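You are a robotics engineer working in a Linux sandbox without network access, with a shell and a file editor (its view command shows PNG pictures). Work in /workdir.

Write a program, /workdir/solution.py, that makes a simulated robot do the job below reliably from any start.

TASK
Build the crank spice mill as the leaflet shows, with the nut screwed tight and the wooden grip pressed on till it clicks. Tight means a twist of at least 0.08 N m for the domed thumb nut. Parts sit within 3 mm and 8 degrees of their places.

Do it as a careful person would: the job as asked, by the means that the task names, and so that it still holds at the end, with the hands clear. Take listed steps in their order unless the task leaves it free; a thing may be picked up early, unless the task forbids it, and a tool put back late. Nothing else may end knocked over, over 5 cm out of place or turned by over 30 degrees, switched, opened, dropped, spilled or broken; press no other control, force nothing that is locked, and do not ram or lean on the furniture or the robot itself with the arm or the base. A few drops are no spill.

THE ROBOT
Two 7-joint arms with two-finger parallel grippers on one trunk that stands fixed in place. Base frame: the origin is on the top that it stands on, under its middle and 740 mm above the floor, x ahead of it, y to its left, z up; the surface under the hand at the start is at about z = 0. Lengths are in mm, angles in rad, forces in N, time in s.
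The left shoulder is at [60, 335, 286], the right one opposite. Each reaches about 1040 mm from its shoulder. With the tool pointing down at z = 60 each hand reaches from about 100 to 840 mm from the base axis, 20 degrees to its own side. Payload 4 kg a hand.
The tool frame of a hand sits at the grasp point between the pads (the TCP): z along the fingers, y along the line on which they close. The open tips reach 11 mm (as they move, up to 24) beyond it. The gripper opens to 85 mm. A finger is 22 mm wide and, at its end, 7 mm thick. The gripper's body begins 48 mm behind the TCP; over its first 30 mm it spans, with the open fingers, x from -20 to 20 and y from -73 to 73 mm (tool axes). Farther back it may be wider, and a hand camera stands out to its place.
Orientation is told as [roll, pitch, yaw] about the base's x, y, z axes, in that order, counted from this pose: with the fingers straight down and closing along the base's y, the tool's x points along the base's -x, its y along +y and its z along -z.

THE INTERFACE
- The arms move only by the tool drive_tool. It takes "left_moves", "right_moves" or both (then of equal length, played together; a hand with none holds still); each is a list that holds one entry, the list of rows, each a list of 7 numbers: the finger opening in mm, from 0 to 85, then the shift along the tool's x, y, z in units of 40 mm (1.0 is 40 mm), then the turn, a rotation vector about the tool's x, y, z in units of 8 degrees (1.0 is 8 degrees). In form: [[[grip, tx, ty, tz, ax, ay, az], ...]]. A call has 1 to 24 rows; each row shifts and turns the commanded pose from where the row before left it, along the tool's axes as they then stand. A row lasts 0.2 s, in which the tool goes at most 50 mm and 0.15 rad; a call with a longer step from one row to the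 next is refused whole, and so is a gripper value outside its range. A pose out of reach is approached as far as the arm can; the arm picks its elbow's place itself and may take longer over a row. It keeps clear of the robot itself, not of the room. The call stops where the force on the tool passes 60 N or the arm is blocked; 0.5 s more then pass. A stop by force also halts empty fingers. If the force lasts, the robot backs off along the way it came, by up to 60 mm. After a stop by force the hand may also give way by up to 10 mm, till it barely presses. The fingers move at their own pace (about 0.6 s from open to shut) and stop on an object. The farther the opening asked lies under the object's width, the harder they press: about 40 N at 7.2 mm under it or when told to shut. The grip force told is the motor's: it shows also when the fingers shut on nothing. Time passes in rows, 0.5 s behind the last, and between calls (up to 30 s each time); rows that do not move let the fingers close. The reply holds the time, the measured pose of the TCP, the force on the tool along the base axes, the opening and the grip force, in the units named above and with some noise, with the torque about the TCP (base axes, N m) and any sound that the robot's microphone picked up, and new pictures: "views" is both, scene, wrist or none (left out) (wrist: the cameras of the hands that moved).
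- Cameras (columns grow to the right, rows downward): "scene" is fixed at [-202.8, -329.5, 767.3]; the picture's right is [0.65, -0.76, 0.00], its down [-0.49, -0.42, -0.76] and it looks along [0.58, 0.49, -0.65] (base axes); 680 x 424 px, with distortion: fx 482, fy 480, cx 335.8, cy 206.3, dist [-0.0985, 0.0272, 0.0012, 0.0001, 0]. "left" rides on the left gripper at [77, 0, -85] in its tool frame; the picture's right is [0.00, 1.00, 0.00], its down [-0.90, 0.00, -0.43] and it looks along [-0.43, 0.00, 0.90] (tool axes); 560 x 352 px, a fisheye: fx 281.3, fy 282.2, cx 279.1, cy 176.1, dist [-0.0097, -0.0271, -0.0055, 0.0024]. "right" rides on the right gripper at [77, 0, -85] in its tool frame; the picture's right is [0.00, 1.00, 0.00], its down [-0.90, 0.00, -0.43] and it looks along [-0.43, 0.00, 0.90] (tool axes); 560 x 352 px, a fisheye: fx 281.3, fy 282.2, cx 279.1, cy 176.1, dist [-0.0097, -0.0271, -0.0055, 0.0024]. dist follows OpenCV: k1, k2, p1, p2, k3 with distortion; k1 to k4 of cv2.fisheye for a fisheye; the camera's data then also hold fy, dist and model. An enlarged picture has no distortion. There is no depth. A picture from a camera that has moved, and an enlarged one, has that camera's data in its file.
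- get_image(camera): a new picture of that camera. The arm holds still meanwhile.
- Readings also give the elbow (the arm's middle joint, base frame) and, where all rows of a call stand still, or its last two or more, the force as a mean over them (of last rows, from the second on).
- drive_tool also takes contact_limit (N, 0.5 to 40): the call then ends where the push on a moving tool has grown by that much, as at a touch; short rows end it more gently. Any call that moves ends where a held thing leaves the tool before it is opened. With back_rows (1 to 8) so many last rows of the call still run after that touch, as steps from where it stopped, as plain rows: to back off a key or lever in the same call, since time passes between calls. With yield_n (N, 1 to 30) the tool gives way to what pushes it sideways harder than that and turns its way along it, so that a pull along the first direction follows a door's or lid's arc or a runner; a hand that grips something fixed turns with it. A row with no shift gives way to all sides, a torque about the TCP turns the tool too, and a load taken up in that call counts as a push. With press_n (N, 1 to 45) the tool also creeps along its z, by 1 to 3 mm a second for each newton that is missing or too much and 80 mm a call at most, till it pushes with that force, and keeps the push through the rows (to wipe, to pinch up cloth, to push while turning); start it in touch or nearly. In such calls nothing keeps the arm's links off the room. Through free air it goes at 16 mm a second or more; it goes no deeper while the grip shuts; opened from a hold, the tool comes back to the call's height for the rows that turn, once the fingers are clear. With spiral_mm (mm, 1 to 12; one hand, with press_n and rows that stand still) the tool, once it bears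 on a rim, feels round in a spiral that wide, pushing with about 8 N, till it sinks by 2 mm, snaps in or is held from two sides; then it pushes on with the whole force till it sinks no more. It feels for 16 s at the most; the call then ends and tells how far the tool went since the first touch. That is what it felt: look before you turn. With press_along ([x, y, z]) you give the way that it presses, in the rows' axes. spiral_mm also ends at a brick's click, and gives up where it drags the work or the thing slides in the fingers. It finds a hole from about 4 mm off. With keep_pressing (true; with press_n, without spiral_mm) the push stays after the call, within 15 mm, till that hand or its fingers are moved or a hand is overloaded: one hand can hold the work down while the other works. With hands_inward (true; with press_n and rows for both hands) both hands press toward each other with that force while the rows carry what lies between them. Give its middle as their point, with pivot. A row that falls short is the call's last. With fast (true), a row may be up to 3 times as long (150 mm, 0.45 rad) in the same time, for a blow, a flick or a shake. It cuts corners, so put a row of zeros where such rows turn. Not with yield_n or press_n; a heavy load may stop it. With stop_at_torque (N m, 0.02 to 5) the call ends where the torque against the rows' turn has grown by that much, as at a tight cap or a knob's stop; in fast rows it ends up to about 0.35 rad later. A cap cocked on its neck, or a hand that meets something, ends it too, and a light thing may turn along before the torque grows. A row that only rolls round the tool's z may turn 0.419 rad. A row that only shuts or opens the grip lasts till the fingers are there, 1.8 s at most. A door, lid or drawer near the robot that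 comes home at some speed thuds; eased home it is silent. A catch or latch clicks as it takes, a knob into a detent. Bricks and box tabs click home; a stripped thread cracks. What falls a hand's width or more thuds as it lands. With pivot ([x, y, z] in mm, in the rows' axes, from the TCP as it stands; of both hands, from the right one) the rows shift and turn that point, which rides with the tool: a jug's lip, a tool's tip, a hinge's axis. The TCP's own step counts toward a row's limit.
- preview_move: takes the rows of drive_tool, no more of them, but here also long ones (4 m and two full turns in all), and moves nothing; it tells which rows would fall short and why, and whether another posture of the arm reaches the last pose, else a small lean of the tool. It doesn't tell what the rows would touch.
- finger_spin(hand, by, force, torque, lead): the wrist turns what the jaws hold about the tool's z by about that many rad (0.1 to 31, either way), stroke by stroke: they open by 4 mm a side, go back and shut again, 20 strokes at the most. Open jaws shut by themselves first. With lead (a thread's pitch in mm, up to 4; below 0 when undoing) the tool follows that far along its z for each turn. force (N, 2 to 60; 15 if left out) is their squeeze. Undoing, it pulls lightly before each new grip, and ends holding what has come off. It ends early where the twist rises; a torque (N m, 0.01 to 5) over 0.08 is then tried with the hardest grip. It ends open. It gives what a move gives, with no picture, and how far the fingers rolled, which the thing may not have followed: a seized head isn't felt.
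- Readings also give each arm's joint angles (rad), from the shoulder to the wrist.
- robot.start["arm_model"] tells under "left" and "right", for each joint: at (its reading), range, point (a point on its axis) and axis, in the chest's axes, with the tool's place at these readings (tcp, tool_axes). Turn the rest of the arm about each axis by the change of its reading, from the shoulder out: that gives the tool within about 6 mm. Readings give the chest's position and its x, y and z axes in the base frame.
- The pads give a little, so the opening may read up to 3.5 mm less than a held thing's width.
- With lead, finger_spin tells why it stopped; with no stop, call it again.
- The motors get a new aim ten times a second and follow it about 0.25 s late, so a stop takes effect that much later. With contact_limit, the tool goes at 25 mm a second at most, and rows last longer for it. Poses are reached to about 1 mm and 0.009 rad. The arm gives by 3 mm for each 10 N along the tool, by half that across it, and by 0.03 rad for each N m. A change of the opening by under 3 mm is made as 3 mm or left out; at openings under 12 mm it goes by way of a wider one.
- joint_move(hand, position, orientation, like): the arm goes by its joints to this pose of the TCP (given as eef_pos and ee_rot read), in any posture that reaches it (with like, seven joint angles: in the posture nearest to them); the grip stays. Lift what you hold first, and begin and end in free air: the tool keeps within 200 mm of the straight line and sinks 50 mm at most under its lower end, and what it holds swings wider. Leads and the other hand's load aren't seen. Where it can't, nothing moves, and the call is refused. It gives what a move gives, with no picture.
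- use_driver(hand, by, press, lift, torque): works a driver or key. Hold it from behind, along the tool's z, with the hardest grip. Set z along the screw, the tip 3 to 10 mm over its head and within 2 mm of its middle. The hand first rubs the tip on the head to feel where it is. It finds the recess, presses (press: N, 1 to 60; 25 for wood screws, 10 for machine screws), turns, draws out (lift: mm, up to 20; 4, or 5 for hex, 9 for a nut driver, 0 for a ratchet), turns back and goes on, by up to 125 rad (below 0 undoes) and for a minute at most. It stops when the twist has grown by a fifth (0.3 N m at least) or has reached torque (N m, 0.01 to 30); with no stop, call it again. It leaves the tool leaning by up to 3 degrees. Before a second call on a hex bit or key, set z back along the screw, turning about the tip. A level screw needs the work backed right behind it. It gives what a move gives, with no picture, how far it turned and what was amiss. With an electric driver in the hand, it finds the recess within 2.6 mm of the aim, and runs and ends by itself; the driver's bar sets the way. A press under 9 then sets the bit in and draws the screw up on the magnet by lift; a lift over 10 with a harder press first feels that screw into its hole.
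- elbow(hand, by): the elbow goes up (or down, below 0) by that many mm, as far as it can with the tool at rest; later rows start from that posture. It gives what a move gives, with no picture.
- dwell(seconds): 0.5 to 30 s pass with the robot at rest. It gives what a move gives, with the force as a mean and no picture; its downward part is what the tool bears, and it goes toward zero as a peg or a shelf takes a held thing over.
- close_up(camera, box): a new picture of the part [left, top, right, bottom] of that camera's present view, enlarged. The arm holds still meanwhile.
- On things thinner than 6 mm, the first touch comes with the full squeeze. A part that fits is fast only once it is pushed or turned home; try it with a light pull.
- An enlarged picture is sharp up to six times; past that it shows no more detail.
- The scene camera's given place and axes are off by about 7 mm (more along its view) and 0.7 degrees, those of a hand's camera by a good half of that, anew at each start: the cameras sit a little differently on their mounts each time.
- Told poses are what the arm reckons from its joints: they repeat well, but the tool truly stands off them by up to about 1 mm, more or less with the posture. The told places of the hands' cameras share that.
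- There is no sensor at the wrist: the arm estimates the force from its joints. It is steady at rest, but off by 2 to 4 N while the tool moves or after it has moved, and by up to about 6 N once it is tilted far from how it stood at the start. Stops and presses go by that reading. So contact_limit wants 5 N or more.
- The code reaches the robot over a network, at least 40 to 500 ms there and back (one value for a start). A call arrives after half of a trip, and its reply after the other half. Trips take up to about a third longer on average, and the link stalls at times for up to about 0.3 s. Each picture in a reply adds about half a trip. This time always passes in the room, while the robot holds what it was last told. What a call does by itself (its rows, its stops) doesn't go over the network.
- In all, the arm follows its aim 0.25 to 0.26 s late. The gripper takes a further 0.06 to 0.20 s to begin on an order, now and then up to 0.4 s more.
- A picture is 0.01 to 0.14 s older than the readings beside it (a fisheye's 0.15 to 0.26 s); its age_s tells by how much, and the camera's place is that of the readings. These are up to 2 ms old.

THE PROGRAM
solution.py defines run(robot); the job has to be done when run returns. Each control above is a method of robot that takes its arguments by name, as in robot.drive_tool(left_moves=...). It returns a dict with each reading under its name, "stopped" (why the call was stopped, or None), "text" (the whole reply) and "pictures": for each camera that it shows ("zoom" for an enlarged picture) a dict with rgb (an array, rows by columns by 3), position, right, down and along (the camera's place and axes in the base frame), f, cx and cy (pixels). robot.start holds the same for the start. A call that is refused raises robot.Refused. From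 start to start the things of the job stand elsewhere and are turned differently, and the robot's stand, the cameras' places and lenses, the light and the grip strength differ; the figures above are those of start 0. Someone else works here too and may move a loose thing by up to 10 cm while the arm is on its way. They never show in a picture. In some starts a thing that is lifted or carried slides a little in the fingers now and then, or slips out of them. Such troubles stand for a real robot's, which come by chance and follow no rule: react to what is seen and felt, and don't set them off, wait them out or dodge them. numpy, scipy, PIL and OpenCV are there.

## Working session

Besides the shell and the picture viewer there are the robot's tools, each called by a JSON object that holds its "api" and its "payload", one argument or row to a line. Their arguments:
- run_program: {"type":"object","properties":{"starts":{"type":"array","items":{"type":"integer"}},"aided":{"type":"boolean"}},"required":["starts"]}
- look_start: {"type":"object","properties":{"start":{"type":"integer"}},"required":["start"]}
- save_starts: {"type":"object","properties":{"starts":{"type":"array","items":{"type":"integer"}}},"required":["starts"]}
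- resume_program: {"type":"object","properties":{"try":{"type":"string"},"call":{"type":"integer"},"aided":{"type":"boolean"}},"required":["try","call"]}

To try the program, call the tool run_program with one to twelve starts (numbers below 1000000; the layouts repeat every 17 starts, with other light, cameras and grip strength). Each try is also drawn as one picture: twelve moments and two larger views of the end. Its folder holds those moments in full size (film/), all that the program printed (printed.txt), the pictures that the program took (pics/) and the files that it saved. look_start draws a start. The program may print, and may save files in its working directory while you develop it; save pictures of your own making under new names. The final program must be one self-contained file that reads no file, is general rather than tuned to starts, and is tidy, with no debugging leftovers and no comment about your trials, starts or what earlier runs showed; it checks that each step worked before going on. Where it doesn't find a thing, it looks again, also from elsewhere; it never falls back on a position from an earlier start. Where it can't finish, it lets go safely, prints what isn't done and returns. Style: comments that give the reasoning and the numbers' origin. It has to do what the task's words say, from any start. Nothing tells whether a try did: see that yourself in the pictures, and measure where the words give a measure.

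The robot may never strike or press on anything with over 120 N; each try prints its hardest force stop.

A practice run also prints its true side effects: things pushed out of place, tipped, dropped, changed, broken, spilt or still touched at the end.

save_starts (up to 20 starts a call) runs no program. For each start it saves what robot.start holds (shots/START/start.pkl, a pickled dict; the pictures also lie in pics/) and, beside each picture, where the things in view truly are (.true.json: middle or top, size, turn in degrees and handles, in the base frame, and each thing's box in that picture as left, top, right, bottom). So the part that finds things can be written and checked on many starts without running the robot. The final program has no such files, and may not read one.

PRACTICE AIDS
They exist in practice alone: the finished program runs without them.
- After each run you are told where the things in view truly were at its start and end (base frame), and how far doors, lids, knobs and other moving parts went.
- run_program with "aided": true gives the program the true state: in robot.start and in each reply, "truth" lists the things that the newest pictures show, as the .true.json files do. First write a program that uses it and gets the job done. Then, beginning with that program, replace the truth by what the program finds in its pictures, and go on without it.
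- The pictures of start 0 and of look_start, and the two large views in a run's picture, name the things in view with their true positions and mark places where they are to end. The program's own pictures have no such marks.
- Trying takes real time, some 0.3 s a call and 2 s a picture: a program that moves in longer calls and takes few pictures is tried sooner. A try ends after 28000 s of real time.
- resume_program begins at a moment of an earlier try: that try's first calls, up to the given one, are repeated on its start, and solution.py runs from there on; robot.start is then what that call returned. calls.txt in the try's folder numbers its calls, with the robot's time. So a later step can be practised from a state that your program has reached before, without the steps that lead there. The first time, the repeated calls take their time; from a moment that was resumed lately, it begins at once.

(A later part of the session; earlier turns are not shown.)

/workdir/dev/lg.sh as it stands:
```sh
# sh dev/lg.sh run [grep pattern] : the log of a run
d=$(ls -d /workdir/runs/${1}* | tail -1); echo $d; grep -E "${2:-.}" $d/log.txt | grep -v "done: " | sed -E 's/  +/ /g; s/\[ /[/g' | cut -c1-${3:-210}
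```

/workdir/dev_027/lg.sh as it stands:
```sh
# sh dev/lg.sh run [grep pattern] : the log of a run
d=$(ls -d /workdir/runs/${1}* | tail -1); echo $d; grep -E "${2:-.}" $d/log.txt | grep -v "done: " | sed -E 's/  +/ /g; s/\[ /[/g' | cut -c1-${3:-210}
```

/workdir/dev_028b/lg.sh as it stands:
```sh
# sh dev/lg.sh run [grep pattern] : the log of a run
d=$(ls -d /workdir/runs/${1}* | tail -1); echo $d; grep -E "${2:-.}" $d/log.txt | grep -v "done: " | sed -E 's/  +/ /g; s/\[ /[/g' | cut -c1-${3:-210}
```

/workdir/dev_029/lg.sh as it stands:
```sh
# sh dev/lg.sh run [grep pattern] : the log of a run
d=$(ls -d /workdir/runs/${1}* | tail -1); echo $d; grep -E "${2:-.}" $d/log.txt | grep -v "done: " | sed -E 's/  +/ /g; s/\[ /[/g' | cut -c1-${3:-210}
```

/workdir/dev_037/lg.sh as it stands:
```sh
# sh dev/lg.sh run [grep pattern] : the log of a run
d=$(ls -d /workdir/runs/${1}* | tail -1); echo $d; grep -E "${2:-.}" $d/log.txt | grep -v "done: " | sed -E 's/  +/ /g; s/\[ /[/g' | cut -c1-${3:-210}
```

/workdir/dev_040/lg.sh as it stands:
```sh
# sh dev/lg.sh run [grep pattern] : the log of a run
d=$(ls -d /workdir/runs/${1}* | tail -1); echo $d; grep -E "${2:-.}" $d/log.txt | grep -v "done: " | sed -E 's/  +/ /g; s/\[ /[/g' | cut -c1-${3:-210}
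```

{"api": "run_program", "payload": {
  "starts": [5,8,111],
  "aided": true
}}

```text
start 5: the program ran to its end; ended at 460 s after 222 calls; force stops 0; side effects: none; picture: runs/042_start5/film.png
truly, at the start (base frame, mm): mill body middle [291.0, 194.0, 43.0], turned -159.0 degrees; grounds drawer middle [196.0, 380.0, 24.0], turned -90.0 degrees; ring burr middle [4.0, 473.0, 15.0], turned 4.0 degrees; burr spindle middle [376.0, 380.0, 78.0], turned -90.0 degrees; brass hopper middle [306.0, 480.0, 29.0], turned -90.0 degrees; hopper cover middle [196.0, -5.0, 17.0], turned -90.0 degrees; spacer collar middle [301.0, 20.0, 10.0], turned -90.0 degrees; setting ring middle [301.0, -35.0, 9.0], turned -90.0 degrees; crank arm middle [233.0, 80.0, 14.0], turned 178.0 degrees; domed thumb nut middle [301.0, -93.0, 14.0], turned -90.0 degrees; crank grip middle [108.0, 6.0, 17.0], turned 131.0 degrees; crank tray middle [276.0, -35.0, 7.0], turned -90.0 degrees; leaflet middle [542.0, 194.0, 133.0], turned -91.0 degrees; burr tray middle [276.0, 430.0, 8.0], turned -90.0 degrees; leaflet middle [534.0, 210.0, 793.0], turned -90.0 degrees
truly, at the end (base frame, mm): mill body middle [342.0, 193.0, 43.0], turned -90.0 degrees; grounds drawer middle [322.0, 194.0, 32.0], turned -90.0 degrees; ring burr middle [4.0, 473.0, 15.0], turned 4.0 degrees; burr spindle middle [376.0, 380.0, 78.0], turned -90.0 degrees; brass hopper middle [306.0, 480.0, 29.0], turned -90.0 degrees; hopper cover middle [196.0, -5.0, 17.0], turned -90.0 degrees; spacer collar middle [301.0, 20.0, 10.0], turned -90.0 degrees; setting ring middle [301.0, -35.0, 9.0], turned -90.0 degrees; crank arm middle [233.0, 80.0, 14.0], turned 178.0 degrees; domed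 thumb nut middle [301.0, -93.0, 14.0], turned -90.0 degrees; crank grip middle [108.0, 6.0, 17.0], turned 131.0 degrees; crank tray middle [276.0, -35.0, 7.0], turned -90.0 degrees; burr tray middle [276.0, 430.0, 8.0], turned -90.0 degrees; leaflet middle [542.0, 194.0, 133.0], turned -91.0 degrees
the crank is not where it was
gave up seeking

start 8: the program ran to its end; ended at 441 s after 207 calls; force stops 0; side effects: none; picture: runs/042_start8/film.png
truly, at the start (base frame, mm): mill body middle [345.0, 169.0, 43.0], turned 67.0 degrees; grounds drawer middle [296.0, 380.0, 24.0], turned -90.0 degrees; ring burr middle [186.0, 423.0, 15.0], turned -162.0 degrees; burr spindle middle [476.0, 380.0, 78.0], turned -90.0 degrees; brass hopper middle [406.0, 480.0, 29.0], turned -90.0 degrees; hopper cover middle [296.0, -5.0, 17.0], turned -90.0 degrees; spacer collar middle [401.0, 20.0, 10.0], turned -90.0 degrees; setting ring middle [401.0, -35.0, 9.0], turned -90.0 degrees; crank arm middle [495.0, -104.0, 24.0], turned -117.0 degrees; domed thumb nut middle [401.0, -93.0, 14.0], turned -90.0 degrees; crank grip middle [187.0, -123.0, 17.0], turned 171.0 degrees; crank tray middle [376.0, -35.0, 7.0], turned -90.0 degrees; burr tray middle [376.0, 430.0, 8.0], turned -90.0 degrees; leaflet middle [644.0, 204.0, 133.0], turned -90.0 degrees
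truly, at the end (base frame, mm): mill body middle [402.0, 169.0, 43.0], turned -90.0 degrees; grounds drawer middle [382.0, 170.0, 32.0], turned -90.0 degrees; ring burr middle [186.0, 423.0, 15.0], turned -162.0 degrees; burr spindle middle [476.0, 380.0, 78.0], turned -90.0 degrees; brass hopper middle [406.0, 480.0, 29.0], turned -90.0 degrees; hopper cover middle [296.0, -5.0, 17.0], turned -90.0 degrees; spacer collar middle [401.0, 20.0, 10.0], turned -90.0 degrees; setting ring middle [401.0, -35.0, 9.0], turned -90.0 degrees; crank arm middle [495.0, -104.0, 24.0], turned -117.0 degrees; domed thumb nut middle [401.0, -93.0, 14.0], turned -90.0 degrees; crank grip middle [187.0, -123.0, 17.0], turned 171.0 degrees; crank tray middle [376.0, -35.0, 7.0], turned -90.0 degrees; burr tray middle [376.0, 430.0, 8.0], turned -90.0 degrees; leaflet middle [644.0, 204.0, 133.0], turned -90.0 degrees
gave up seeking

start 111: the program ran to its end; ended at 478 s after 219 calls; force stops 0; side effects: none; picture: runs/042_start111/film.png
truly, at the start (base frame, mm): mill body middle [376.0, -83.0, 43.0], turned -9.0 degrees; grounds drawer middle [296.0, 80.0, 24.0], turned -90.0 degrees; ring burr middle [134.0, 55.0, 15.0], turned 151.0 degrees; burr spindle middle [476.0, 80.0, 78.0], turned -90.0 degrees; brass hopper middle [406.0, 180.0, 29.0], turned -90.0 degrees; hopper cover middle [257.0, -305.0, 17.0], turned -89.0 degrees; spacer collar middle [362.0, -278.0, 10.0], turned -89.0 degrees; setting ring middle [363.0, -333.0, 9.0], turned -89.0 degrees; crank arm middle [499.0, -379.0, 22.0], turned 10.0 degrees; domed thumb nut middle [364.0, -391.0, 14.0], turned -89.0 degrees; crank grip middle [249.0, -407.0, 21.0], turned -79.0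 degrees; crank tray middle [338.0, -334.0, 7.0], turned -89.0 degrees; leaflet middle [636.0, -110.0, 133.0], turned -90.0 degrees; burr tray middle [376.0, 130.0, 8.0], turned -90.0 degrees; leaflet middle [634.0, -90.0, 793.0], turned -90.0 degrees
truly, at the end (base frame, mm): mill body middle [402.0, -92.0, 43.0], turned -89.0 degrees; grounds drawer middle [382.0, -92.0, 32.0], turned -89.0 degrees; ring burr middle [134.0, 55.0, 15.0], turned 151.0 degrees; burr spindle middle [476.0, 80.0, 78.0], turned -90.0 degrees; brass hopper middle [406.0, 180.0, 29.0], turned -90.0 degrees; hopper cover middle [257.0, -305.0, 17.0], turned -89.0 degrees; spacer collar middle [362.0, -278.0, 10.0], turned -89.0 degrees; setting ring middle [363.0, -333.0, 9.0], turned -89.0 degrees; crank arm middle [499.0, -379.0, 22.0], turned 10.0 degrees; domed thumb nut middle [364.0, -391.0, 14.0], turned -89.0 degrees; crank grip middle [249.0, -407.0, 21.0], turned -79.0 degrees; burr tray middle [376.0, 130.0, 8.0], turned -90.0 degrees; crank tray middle [338.0, -334.0, 7.0], turned -89.0 degrees; leaflet middle [636.0, -110.0, 133.0], turned -90.0 degrees
gave up seeking
```

```bash
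cd /workdir; for s in 5 8 111; do sh dev/lg.sh 042_start$s 'grasp drawer|held drawer|release drawer|check drawer|drawer [0-9-]|trouble' 150; done
```

```text
/workdir/runs/042_start5
[137 v52 309s] grasp drawer left cost 1.95 [212.7 416.3 40. ][180. 25.8 0.2] open 19.0 strain 0.14
[149 v54 324s] held drawer w 4.0 [0.64] [166.8 378.4 3.7][0.3 0.2 -89.5] J [0. 0.6 -0.4 2.3 0.1 0.6 -0.4] TRUE d[-0.3 1.4 0.9] yaw -90 tilt 0
[152 v55 334s] check drawer 0.58 SLID [-0.2 0.6 -6.4][2. 0.2 -0.1] TRUE d[1.1 0.8 -0.9] yaw -150 tilt 4
[154 v55 338s] release drawer [135.3 190.3 2.1][-0.4 -0. -149.9] J [-0.9 0.7 0. 2.2 -0.1 0.8 -0. ]
[164 v57 358s] grasp drawer right cost 0.1 [142.8 178.3 21.5][180. 0. -59.9] open 85.0 strain 0.53
[172 v59 368s] held drawer w 78.0 [0.58] [136.3 190.1 0.1][0.1 0.2 -149.9] J [1.6 0.8 0.2 1.6 -0.3 0.7 -2.2] TRUE d[0.7 -0.1 0.4] yaw -150 tilt 0
[175 v60 375s] check drawer 0.57 SLID [-0.1 -0.4 -0.1][-2. 0. -0.] TRUE d[0.8 -0.6 -0.4] yaw -82 tilt 3
[177 v61 377s] check drawer 0.58 SLID [-0.1 -0.4 -0.2][-1.8 0.2 0. ] TRUE d[0.5 0.1 -0.3] yaw -82 tilt 1
[186 v61 394s] release drawer [247.6 193.7 13.9][-1.1 0.2 -90.1] J [1.2 0.9 0. 1.4 -0. 0.8 -1.2]
[196 v64 411s] drawer 42.98427053736816 [0.55] [247.1 193.5 8.4][6.9 0. -90.1] TRUE d[1.4 -0.5 -0.3] yaw -90 tilt 7
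[222 v67 460s] drawer -0.5411590987557702 [0.57] [291.7 193.6 12. ][0. 0. -89.5] TRUE d[0.3 0.2 0.6] yaw -90 tilt 0
/workdir/runs/042_start8
[112 v45 254s] grasp drawer left cost 1.5 [349.6 380.1 37.5][180. 0. 89.8] open 19.0 strain 0.18
[119 v47 264s] held drawer w 4.1 [0.58] [265.5 380.2 4. ][0.2 -0.1 -90.1] J [0.2 0.5 -0. 2.3 0.1 0.3 1.3] TRUE d[0.7 -0.1 0.8] yaw -90 tilt 0
[123 v48 272s] check drawer 0.61 TRUE d[0.2 0. 0.1] yaw -180 tilt 0
[125 v48 277s] release drawer [150.2 107.2 0. ][-0.1 0.1 180. ] J [-1.1 0.6 0.2 2.3 -0.4 0.3 1.7]
[134 v50 294s] grasp drawer right cost 0.1 [150.8 93.4 21.5][180. 0. 90.] open 85.0 strain 0.0
[147 v52 311s] held drawer w 78.0 [0.6] [150.1 106.6 -0.6][1.1 0.1 179.8] J [1.3 0.7 -0. 1.9 0.1 0.5 0.1] TRUE d[0.2 -0.4 -0.5] yaw 180 tilt 0
[151 v53 319s] check drawer 0.63 TRUE d[-0.3 -0.1 -0.6] yaw -98 tilt 1
[153 v54 322s] check drawer 0.64 TRUE d[-0.3 -0.3 -1.1] yaw -98 tilt 1
[162 v54 338s] release drawer [309.2 167.9 14.2][-1.2 -0.1 -89.3] J [0.9 0.9 -0.3 1.4 0.3 0.9 1.8]
[177 v57 376s] drawer 40.929184623970684 [0.56] [309.9 167.6 8.4][6.9 0. -89.2] TRUE d[-0.4 -0. -0.3] yaw -89 tilt 7
[207 v60 441s] drawer -1.0195207621508189 [0.57] [353.1 169.4 12. ][0. 0. -90.3] TRUE d[-1.1 0.7 0.6] yaw -90 tilt 0
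/workdir/runs/042_start111
[126 v46 286s] grasp drawer left cost 1.5 [308. 116.9 37.5][180. 0. -0.] open 19.0 strain 0.0
[137 v48 302s] held drawer w 4.0 [0.81] [265.9 80.2 4.3][-0.2 -0.5 -90.1] J [-0.9 0.6 -0.2 2.2 0.4 0.4 0.3] TRUE d[0.3 -0.1 0.9] yaw -90 tilt 0
[140 v49 307s] check drawer 0.76 SLID [-0.2 -0.8 1. ][-1.1 0.2 -0.2] TRUE d[1.1 0.1 -0.2] yaw -90 tilt 0
[142 v49 312s] release drawer [180.8 -60.9 1. ][-0.4 0.1 -90. ] J [-1.3 0.6 -0.3 2.1 0.3 0.5 0.8]
[151 v51 334s] grasp drawer right cost 0.1 [195.9 -61.1 21.5][180. 0. 0.3] open 85.0 strain 0.1
[162 v53 350s] held drawer w 77.9 [0.6] [182.5 -60.9 0.3][0. 0.1 -89.7] J [1.1 0.6 -0. 2.3 -0. 0.2 -1.1] TRUE d[-0.4 -0.3 0.7] yaw -90 tilt 0
[165 v54 355s] check drawer 0.63 TRUE d[-0.1 0.1 0.6] yaw -81 tilt 1
[167 v55 358s] check drawer 0.62 TRUE d[0.3 -0.3 0.6] yaw -81 tilt 1
[176 v55 376s] release drawer [307.1 -92.4 13.3][-1.4 -0.2 -89.7] J [0.7 0.6 0. 2.1 -0. 0.4 -0.7]
[187 v58 404s] drawer 42.79498590173847 [0.54] [306.6 -92.4 8.4][6.9 0. -89.7] TRUE d[-0.1 0.2 -0.3] yaw -90 tilt 7
[219 v61 477s] drawer -0.48470909908502335 [0.65] [351.9 -92. 12. ][0. 0. -89.5] TRUE d[0.1 -0.2 0.6] yaw -89 tilt 0
```

```bash
cd /workdir; cat dev/p1_frames.py dev/p2_view.py dev/p3_shape.py dev/p4_fit.py
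```

```text
"""Build the crank spice mill with two arms.

Every thing on the bench is modelled as a few boxes and turned solids, and is found and measured
by fitting that model's edges to pictures from the hands' cameras. These are first calibrated on
the mill's body. The body is then turned so that its mouth faces the robot, and the parts go on
in the leaflet's order: drawer, ring burr, spindle, hopper, cover, collar, setting ring, crank,
nut and grip. Each part is measured before it is taken, again in the fingers, and against what it
goes onto. A step that shows trouble is tried again from a new look at the mill and the part.
"""

import collections
import functools
import itertools

import cv2
import numpy as np
from scipy.spatial.transform import Rotation

# ======================================================================================
# Frames. A pose is a 4 x 4 matrix; lengths are in mm and angles in rad.
# ======================================================================================

UP = np.array([0.0, 0.0, 1.0])
FINGERS_DOWN = np.diag([-1.0, 1.0, -1.0])  # the tool's axes at roll = pitch = yaw = 0


class Trouble(Exception):
    """A step didn't work out. The text says what was seen or felt."""


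def pose(rotation=None, place=(0, 0, 0)):
    matrix = np.eye(4)
    if rotation is not None:
        matrix[:3, :3] = rotation
    matrix[:3, 3] = place
    return matrix


def inverse(frame):
    return pose(frame[:3, :3].T, -frame[:3, :3].T @ frame[:3, 3])


def carry(frame, points):
    """Points given in a frame, told in that frame's parent."""
    return np.asarray(points, float) @ frame[:3, :3].T + frame[:3, 3]


def shifted(frame, by):
    return pose(frame[:3, :3], frame[:3, 3] + by)


def turn(vector):
    return Rotation.from_rotvec(np.array(vector, float)).as_matrix()


def turn_vector(rotation):
    return Rotation.from_matrix(rotation).as_rotvec()


def about_z(angle):
    return turn([0, 0, angle])


def unit(vectors):
    vectors = np.asarray(vectors, float)
    return vectors / (np.linalg.norm(vectors, axis=-1, keepdims=True) + 1e-12)


def wrap(angle, period=2 * np.pi):
    return (angle + period / 2) % period - period / 2


def heading(vector):
    return np.arctan2(vector[1], vector[0])


def level(angle):
    """The level unit vector with that heading."""
    return np.array([np.cos(angle), np.sin(angle), 0.0])


def angle_between(a, b):
    return np.arctan2(np.linalg.norm(np.cross(a, b)), np.dot(a, b))


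def angle_about(axis, a, b):
    """The signed angle from direction a to direction b, both square to the axis."""
    return np.arctan2(np.cross(a, b) @ axis, np.dot(a, b))


def downward(yaw, lean=0.0):
    """Tool axes with the fingers down, then leant about the line on which they close.
    A lean below 0 swings the fingertips ahead, away from the camera's side."""
    return about_z(yaw) @ turn([0, lean, 0]) @ FINGERS_DOWN


def blend(a, b, share):
    between = turn_vector(a[:3, :3].T @ b[:3, :3])
    return pose(a[:3, :3] @ turn(share * between), a[:3, 3] + share * (b[:3, 3] - a[:3, 3]))


def circle(count):
    return np.arange(count) * 2 * np.pi / count


def ball(centre, radius):
    """Six points that span a ball."""
    return centre + radius * np.vstack([np.eye(3), -np.eye(3)])


def upright(frame, height):
    """The level frame over the same spot and with the same heading, at that height."""
    return pose(about_z(heading(frame[:3, 0])), [*frame[:2, 3], height])


def tilt(frame):
    return angle_between(frame[:3, 2], UP)


def gap(a, b):
    """How far two poses are apart, as (mm, rad)."""
    return (np.linalg.norm(a[:3, 3] - b[:3, 3]),
            np.linalg.norm(turn_vector(a[:3, :3].T @ b[:3, :3])))


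# ======================================================================================
# Pictures
# ======================================================================================

def told_camera(picture):
    axes = np.stack([picture["right"], picture["down"], picture["along"]], axis=1)
    return pose(Rotation.from_matrix(axes).as_matrix(), picture["position"])


class View:
    """A picture with its lens and its place. A hand camera's place is reckoned from the
    tool's pose and the arm's mount, so that a later calibration improves old views too."""

    def __init__(self, picture, arm=None):
        self.rgb = np.ascontiguousarray(picture["rgb"])
        self.focal = np.array([picture["f"], picture.get("fy", picture["f"])], float)
        self.centre = np.array([picture["cx"], picture["cy"]], float)
        self.lens = picture.get("model")
        self.dist = picture.get("dist")
        self.size = np.array(self.rgb.shape[1::-1])
        self.told = told_camera(picture)
        self.arm = arm
        self.tool = arm.pose if arm else None
        self.opening = arm.width if arm else None

    @property
    def camera(self):
        return self.tool @ self.arm.mount if self.arm else self.told

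    def project(self, points):
        """Pixels of points of the base frame."""
        return self.pixels(carry(inverse(self.camera), points))

    def pixels(self, points):
        """Pixels of points of the camera's frame, by OpenCV's lens models."""
        across, depth = points[..., :2], points[..., 2:]
        if self.lens == "fisheye":
            radius = np.linalg.norm(across, axis=-1, keepdims=True) + 1e-9
            angle = np.minimum(np.arctan2(radius, depth), 1.5)
            flat = across / radius * angle * np.polyval([*self.dist[::-1], 1], angle ** 2)
        else:
            flat = across / np.maximum(depth, 1e-3)
            if self.lens:
                k1, k2, p1, p2, k3 = self.dist
                x, y = flat[..., :1], flat[..., 1:]
                r2 = x * x + y * y
                skew = np.concatenate([2 * p1 * x * y + p2 * (r2 + 2 * x * x),
                                       2 * p2 * x * y + p1 * (r2 + 2 * y * y)], axis=-1)
                flat = flat * np.polyval([k3, k2, k1, 1], r2) + skew
        return flat * self.focal + self.centre

    def shows(self, pixels, margin=2):
        inside = np.all((pixels >= margin) & (pixels <= self.size - 1 - margin), axis=-1)
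        if self.lens == "fisheye":  # its corners are black beyond about 1 rad off the axis
            inside &= np.linalg.norm((pixels - self.centre) / self.focal, axis=-1) < 0.97
        return inside


def sample(image, pixels):
    """An image's values at an array of pixel places with two leading axes."""
    pixels = pixels.astype(np.float32)
    return cv2.remap(image, pixels[..., 0], pixels[..., 1], cv2.INTER_LINEAR,
                     borderMode=cv2.BORDER_REPLICATE)


# ======================================================================================
# Shapes: solids that tell which of their edges a camera can see
# ======================================================================================

SKIN = 0.25  # solids count as this much thinner, so that they don't hide their own edges


def line_edge(a, b, spacing):
    """Rows of (point, direction) along a straight edge, short of its corners."""
    a, b = np.array(a, float), np.array(b, float)
    count = max(2, int(np.linalg.norm(b - a) / spacing))
    points = a + np.outer((np.arange(count) + 0.5) / count, b - a)
    return np.hstack([points, np.tile(unit(b - a), (count, 1))])


def ring_edge(radius, height, count):
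    angle = circle(count)
    cos, sin, zero = np.cos(angle), np.sin(angle), np.zeros(count)
    return np.stack([radius * cos, radius * sin, zero + height, -sin, cos, zero], axis=1)


class Box:
    """A block, given by its extent along x, y and z."""

    def __init__(self, x, y, z):
        self.low, self.high = np.sort(np.array([x, y, z], float), axis=1).T
        self.corners = np.array(list(itertools.product(*zip(self.low, self.high))))

    def holds(self, points, skin=SKIN):
        inside = np.abs(points - (self.low + self.high) / 2) < (self.high - self.low) / 2 - skin
        return inside[..., 0] & inside[..., 1] & inside[..., 2]

    def distance(self, points):
        outside = np.maximum(self.low - points, points - self.high)
        return np.linalg.norm(np.maximum(outside, 0), axis=-1) + np.minimum(outside.max(-1), 0)

    def crossed(self, points, eye):
        """Whether the block lies between each point and the eye."""
        ends = (np.array([self.low, self.high])[:, None] - points) / (eye - points + 1e-9)
        enter, leave = ends.min(axis=0).max(axis=-1), ends.max(axis=0).min(axis=-1)
        return (enter < leave) & (leave > 0) & (enter < 1)

    def edges(self, _eye, spacing):
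        found = []
        for axis in range(3):
            for picks in ((0, 0), (0, 1), (1, 0), (1, 1)):
                a = np.where(np.insert(picks, axis, 0), self.high, self.low)
                b = np.where(np.insert(picks, axis, 1), self.high, self.low)
                found.append(line_edge(a, b, spacing))
        return np.vstack(found)

    def surface(self, spacing):
        ticks = [np.linspace(a, b, int(np.ceil((b - a) / spacing)) + 1)
                 for a, b in zip(self.low, self.high)]
        points = np.stack(np.meshgrid(*ticks), axis=-1).reshape(-1, 3)
        return points[~self.holds(points)]


class Lathe:
    """A turned solid: its section as (radius, height) corners, counter-clockwise."""

    GRID = 10  # cells to the mm in the table of what is inside

    def __init__(self, section):
        self.section = np.array(section, float)
        self.origin = np.array([-1.0, self.section[:, 1].min() - 1])
        cells = np.round((self.section - self.origin) * self.GRID).astype(np.int32)
        cells[self.section[:, 0] == 0, 0] = 0
        filled = cv2.fillPoly(np.zeros(cells.max(axis=0)[::-1] + self.GRID, np.uint8), [cells], 1)
        self.depth = (cv2.distanceTransform(filled, cv2.DIST_L2, 3)
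                      - cv2.distanceTransform(1 - filled, cv2.DIST_L2, 3)) / self.GRID

    def holds(self, points, skin=SKIN):
        column = (np.hypot(points[..., 0], points[..., 1]) - self.origin[0]) * self.GRID
        row = (points[..., 2] - self.origin[1]) * self.GRID
        return self.depth[np.clip(row, 0, self.depth.shape[0] - 1).astype(int),
                          np.clip(column, 0, self.depth.shape[1] - 1).astype(int)] > skin

    def edges(self, eye, spacing):
        """Sharp corners, and the outline where the surface turns away from the eye."""
        sides = np.roll(self.section, -1, axis=0) - self.section
        normals = unit(sides[:, ::-1] * [1, -1])
        found = []
        for k, (radius, height) in enumerate(self.section):
            if radius > 0:
                ring = ring_edge(radius, height, int(np.clip(2 * np.pi * radius / spacing, 16, 96)))
                if normals[k - 1] @ normals[k] > np.cos(0.55):  # too blunt to show by itself
                    sight = np.stack([ring[:, :2] @ eye[:2] / radius - radius,
                                      eye[2] - ring[:, 2]], axis=1)
                    ring = ring[(sight @ normals[k - 1]) * (sight @ normals[k]) < 0]
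                found.append(ring)
            outward, upward = normals[k]
            if outward > 0.05 and np.linalg.norm(sides[k]) > 1.5:
                cosine = (radius - upward * (eye[2] - height) / outward) / np.hypot(*eye[:2] + 1e-9)
                for sign in (-1, 1) if abs(cosine) < 0.97 else ():
                    ray = level(heading(eye) + sign * np.arccos(cosine))
                    far = self.section[k] + sides[k]
                    found.append(line_edge(radius * ray + height * UP, far[0] * ray + far[1] * UP,
                                           spacing))
        return np.vstack(found)

    def surface(self, spacing):
        rings = []
        for a, b in zip(self.section, np.roll(self.section, -1, axis=0)):
            for radius, height in np.linspace(a, b, int(np.linalg.norm(b - a) / spacing) + 2)[:-1]:
                rings.append(ring_edge(radius, height, int(2 * np.pi * radius / spacing) + 4))
        return np.vstack(rings)[:, :3]


class Placed:
    """A solid that is shifted or turned within its shape."""

    def __init__(self, solid, place, rotation=None):
        self.solid, self.frame = solid, pose(rotation, place)

    @property
    def corners(self):
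        return carry(self.frame, self.solid.corners)

    def distance(self, points):
        return self.solid.distance(carry(inverse(self.frame), points))

    def holds(self, points, skin=SKIN):
        return self.solid.holds(carry(inverse(self.frame), points), skin)

    def edges(self, eye, spacing):
        found = self.solid.edges(carry(inverse(self.frame), eye), spacing)
        return np.hstack([carry(self.frame, found[:, :3]), found[:, 3:] @ self.frame[:3, :3].T])

    def surface(self, spacing):
        return carry(self.frame, self.solid.surface(spacing))


class Shape:
    """Solids less hollows. `grain` is how far the real edges stray from these (mm)."""

    def __init__(self, solids, hollows=(), spacing=2.0, grain=0.15):
        self.solids, self.hollows = list(solids), list(hollows)
        self.spacing, self.grain = spacing, grain
        cloud = np.vstack([piece.surface(5.0) for piece in self.solids + self.hollows])
        self.cloud = cloud[self.holds(cloud, -SKIN) & ~self.holds(cloud)]
        self.low, self.high = self.cloud.min(axis=0), self.cloud.max(axis=0)
        self.box, self.middle = Box(*zip(self.low, self.high)), (self.low + self.high) / 2
        self.reach = np.linalg.norm(self.cloud - self.middle, axis=1).max()

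    def holds(self, points, skin=SKIN):
        inside = np.any([piece.holds(points, skin) for piece in self.solids], axis=0)
        for piece in self.hollows:
            inside &= ~piece.holds(points, -skin)
        return inside

    def top(self):
        """Points on the faces that show from above, a little in from their edges."""
        ticks = [np.arange(a, b, step) for a, b, step in zip(self.low, self.high, (2, 2, 0.5))]
        grid = np.stack(np.meshgrid(*ticks), axis=-1)[:, :, ::-1]
        inside = self.holds(grid, 0.6)
        return grid[(*np.indices(inside.shape[:2]), inside.argmax(axis=2))][inside.any(axis=2)]

    def surround(self, frame):
        """Points round the shape with this pose, with room for it to have slid down."""
        points = carry(frame, self.cloud[::len(self.cloud) // 200 + 1])
        return (points[:, None] + np.vstack([ball(0, 7.0), -20 * UP])).reshape(-1, 3)

    def hides(self, points, eye):
        """Whether the shape lies between each point and the eye (all in the shape's frame)."""
        sight = unit(eye - points)
        nearest = np.einsum("ij,ij->i", self.middle - points, sight)
        aside = np.linalg.norm(points + nearest[:, None] * sight - self.middle, axis=1)
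        near = (aside < self.reach) & (nearest > -self.reach)
        steps = np.maximum(nearest[near] - self.reach, 0.5)[:, None] + np.linspace(
            0, 2 * self.reach, int(min(self.reach * 2.5, 90)))
        hidden = np.zeros(len(points), bool)
        hidden[near] = self.holds(points[near, None] + steps[..., None] * sight[near, None]).any(1)
        return hidden

    def edges(self, eye):
        """Rows of (point, direction) on the edges that show from the eye."""
        return self.edges_from(tuple(np.round(eye / 5) * 5 + 0.1))  # 5 mm change next to nothing

    @functools.lru_cache(maxsize=400)
    def edges_from(self, eye):
        eye = np.array(eye)
        found = np.vstack([piece.edges(eye, self.spacing) for piece in self.solids + self.hollows])
        found = found[self.holds(found[:, :3], -SKIN) & ~self.holds(found[:, :3])]
        return found[~self.hides(found[:, :3], eye)]


def tip_reach(opening):
    """How far the fingertips stand beyond the TCP: they swing on links 57 mm long, from
    11 mm when open to 24 mm when nearly shut."""
    return np.sqrt(57.0 ** 2 - (opening / 2 - 6.5) ** 2) - 33.3


@functools.lru_cache(maxsize=200)
def gripper(opening):
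    """The gripper as blocks in the tool's frame, measured in pictures from the other hand.
    First come the wrist, the block behind it and the camera, which its own camera can't see."""
    tip, half = tip_reach(opening), opening / 2
    blocks = [Box((-44, 44), (-44, 44), (-340, -98)), Box((-70, -35), (-19, 19), (-130, -83)),
              Box((35, 98), (-22, 22), (-130, -82)), Box((-20, 20), (-43, 43), (-100, -48))]
    # The links, as (inner y, outer y, z) from the finger back to the palm.
    links = np.linspace((half, half + 32, tip - 42),
                        (0, 63 + 0.1 * opening, -70 - 0.3 * opening), 5)
    for side in (-1, 1):
        blocks += [Box((-11, 11), (side * half, side * (half + 7)), (tip - 38, tip)),
                   Box((-8, 8), (side * half, side * (half + 14)), (tip - 45, tip - 6))]
        for lower, upper in zip(links, links[1:]):
            blocks.append(Box((-16, 16), (side * upper[0], side * max(lower[1], upper[1])),
                              (lower[2], upper[2])))
    return blocks
# ======================================================================================
# Fitting a shape to the edges in pictures
# ======================================================================================

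SLIDE, TILT, SWIVEL = (0, 1), (3, 4), (5,)  # freedoms by their index: three shifts, three turns
VIEW_SLACK = 0.35  # mm by which single views may disagree, as the told poses are a little off
COMPASS = np.arange(12) * np.pi / 12
MOUNT_SWAY = (5, 5, 5, 0.01, 0.01, 0.01)  # a hand camera's told place is off by 4 mm, 0.4 degrees


def tones(view):
    """The picture on a scale on which edges are about as strong in shade as in light."""
    if not hasattr(view, "tones"):
        view.tones = np.log(view.rgb.astype(np.float32) + 25)
    return view.tones


def visible_edges(shape, frame, view, others=()):
    """Points and directions (base frame) of the shape's edges that the view shows."""
    eye = view.camera[:3, 3]
    edges = shape.edges(carry(inverse(frame), eye))
    points, directions = carry(frame, edges[:, :3]), edges[:, 3:] @ frame[:3, :3].T
    keep = view.shows(view.project(points), 4)
    keep &= np.linalg.norm(np.cross(directions, unit(points - eye)), axis=1) > 0.2
    if view.arm:
        local = carry(inverse(view.tool), points)
        for block in gripper(view.opening)[3:]:
            keep &= ~block.crossed(local, view.arm.mount[:3, 3])
    for other, place in others:
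        into = inverse(place)
        keep &= ~other.hides(carry(into, points), carry(into, eye))
    return points[keep], directions[keep]


class Edges:
    """The steps in brightness or colour that a view shows across a set of model edges."""

    def __init__(self, view, points, directions, span):
        self.view, self.points = view, points
        pixels = view.project(points)
        along = unit(view.project(points + 0.2 * directions) - pixels)
        across = along[:, ::-1] * [1, -1]
        # How many pixels an edge moves across itself for a mm along each base axis.
        self.rate = np.stack([np.sum((view.project(points + axis) - pixels) * across, axis=1)
                              for axis in np.eye(3) * 0.1], axis=1) / 0.1
        self.scale = np.linalg.norm(self.rate, axis=1) + 1e-6
        self.rate /= self.scale[:, None]
        self.across = across
        reach = int(np.clip(span * np.median(self.scale), 4, 70)) + 3
        steps = np.arange(-reach, reach + 1)
        lines = pixels[:, None] + steps[None, :, None] * across[:, None]
        profile = sum(sample(tones(view), lines + side * along[:, None]) for side in (-2, 0, 2)) / 3
        slope = cv2.sepFilter2D(profile, -1, np.array([-1, -2, 0, 2, 1]) / 8, np.ones(1))
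        strength = np.sqrt(np.mean(slope ** 2, axis=2)) * view.shows(lines)
        before, middle, after = strength[:, 1:-3], strength[:, 2:-2], strength[:, 3:-1]
        peak = (middle > before) & (middle >= after)
        fine = 0.5 * (before - after) / np.minimum(before - 2 * middle + after, -1e-9)
        self.offsets = (steps[2:-2] + np.where(peak, fine, 0)) / self.scale[:, None]
        # Grain and wood figure stay near 0.005 a pixel; real edges reach 0.03 and more.
        self.weights = peak * middle ** 2 / (middle ** 2 + 0.016 ** 2)

    def rates(self, pivot, axes):
        """How far each edge moves across itself for a shift along, and a turn about, the axes."""
        return np.hstack([self.rate @ axes, np.cross(self.points - pivot, self.rate) @ axes])

    def match(self, moved, width):
        """For edges moved across by so many mm: the gap to the likeliest step, and its weight."""
        width = np.maximum(width, 0.7 / self.scale)[:, None]
        gaps = self.offsets - moved[:, None]
        likely = self.weights * np.exp(-0.5 * (gaps / width) ** 2)
        best = np.arange(len(gaps)), likely.argmax(axis=1)
        return gaps[best], likely[best]

    def share(self, weights):
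        """The share of the edges that is borne out, in the direction where that is least:
        the long lines of a rim or of the wood's figure don't pass for a whole thing."""
        facing = (self.across @ [np.cos(COMPASS), np.sin(COMPASS)]) ** 2 + 0.02
        return np.min(weights @ facing / (facing.sum(axis=0) + 2))  # a few points prove little


class Fit:
    """A shape's fitted pose, with the share of its edges that each view bears out."""

    def __init__(self, frame, shares, counts):
        self.frame, self.shares = frame, np.array(shares)
        self.count = int(np.sum(counts))
        self.share = float(np.average(shares, weights=np.add(counts, 1e-6))) if shares else 0.0


def share_of(found):
    return found.share


def fit(shape, frame, views, free, doubt=2.0, others=(), axes=None, sway=None, calibrate=()):
    """Move a shape from a pose that is some `doubt` mm off until its edges meet those in the
    views. `free` lists the freedoms, along and about `axes` (the base's if left out); `sway`
    tells how far each may be expected to go (mm or rad). The camera mounts of the arms in
    `calibrate` are fitted as well."""
    axes = np.eye(3) if axes is None else axes
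    free = list(free)
    sway = np.array([20, 20, 20, 0.5, 0.5, 1.0] if sway is None else sway, float)[free]
    # The unknowns: the freedoms, six for each mount, and a small shift of each view.
    mounts = {arm: len(free) + 6 * k + np.arange(6) for k, arm in enumerate(calibrate)}
    kept = len(free) + 6 * len(mounts)
    stiffness = np.concatenate([sway, np.tile(MOUNT_SWAY, len(mounts)),
                                np.full(3 * len(views), VIEW_SLACK)]) ** -2.0
    total = np.zeros(len(stiffness))
    widths = [max(doubt * 0.55 ** k, shape.grain) for k in range(9)
              if doubt * 0.55 ** (k - 1) > shape.grain] + [shape.grain]
    shares, counts = [], []
    for width in widths:
        pivot = carry(frame, shape.middle)
        sets = []
        for k, view in enumerate(views):
            points, directions = visible_edges(shape, frame, view, others)
            if len(points) < 6:
                continue
            edges = Edges(view, points, directions, 3.5 * width + 1)
            effect = np.zeros((len(points), len(stiffness)))
            effect[:, :len(free)] = edges.rates(pivot, axes)[:, free]
            if view.arm in mounts:
                effect[:, mounts[view.arm]] = -edges.rates(view.camera[:3, 3], view.camera[:3, :3])
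            effect[:, kept + 3 * k:kept + 3 * k + 3] = edges.rate * (len(views) > 1)
            sets.append((edges, effect))
        taken = total * (np.arange(len(total)) < kept)  # what frame and mounts already hold
        for _ in range(6):
            normal, pull = np.diag(stiffness), -stiffness * total
            shares, counts = [], []
            for edges, effect in sets:
                gaps, weights = edges.match(effect @ (total - taken), width)
                shares.append(edges.share(weights))
                counts.append(len(weights))
                # Neighbouring points share their errors: about four count as one.
                weights = weights / (4 * np.maximum(width, 0.7 / edges.scale) ** 2)
                normal = normal + effect.T @ (effect * weights[:, None])
                pull = pull + effect.T @ (gaps * weights)
            total = total + np.linalg.solve(normal, pull)
        change, step = total - taken, np.zeros(6)
        step[free] = change[:len(free)]
        frame = pose(turn(axes @ step[3:]), pivot + axes @ step[:3]) @ shifted(frame, -pivot)
        for arm, columns in mounts.items():
            arm.mount = arm.mount @ pose(turn(change[columns[3:]]), change[columns[:3]])
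    return Fit(frame, shares, counts)
```

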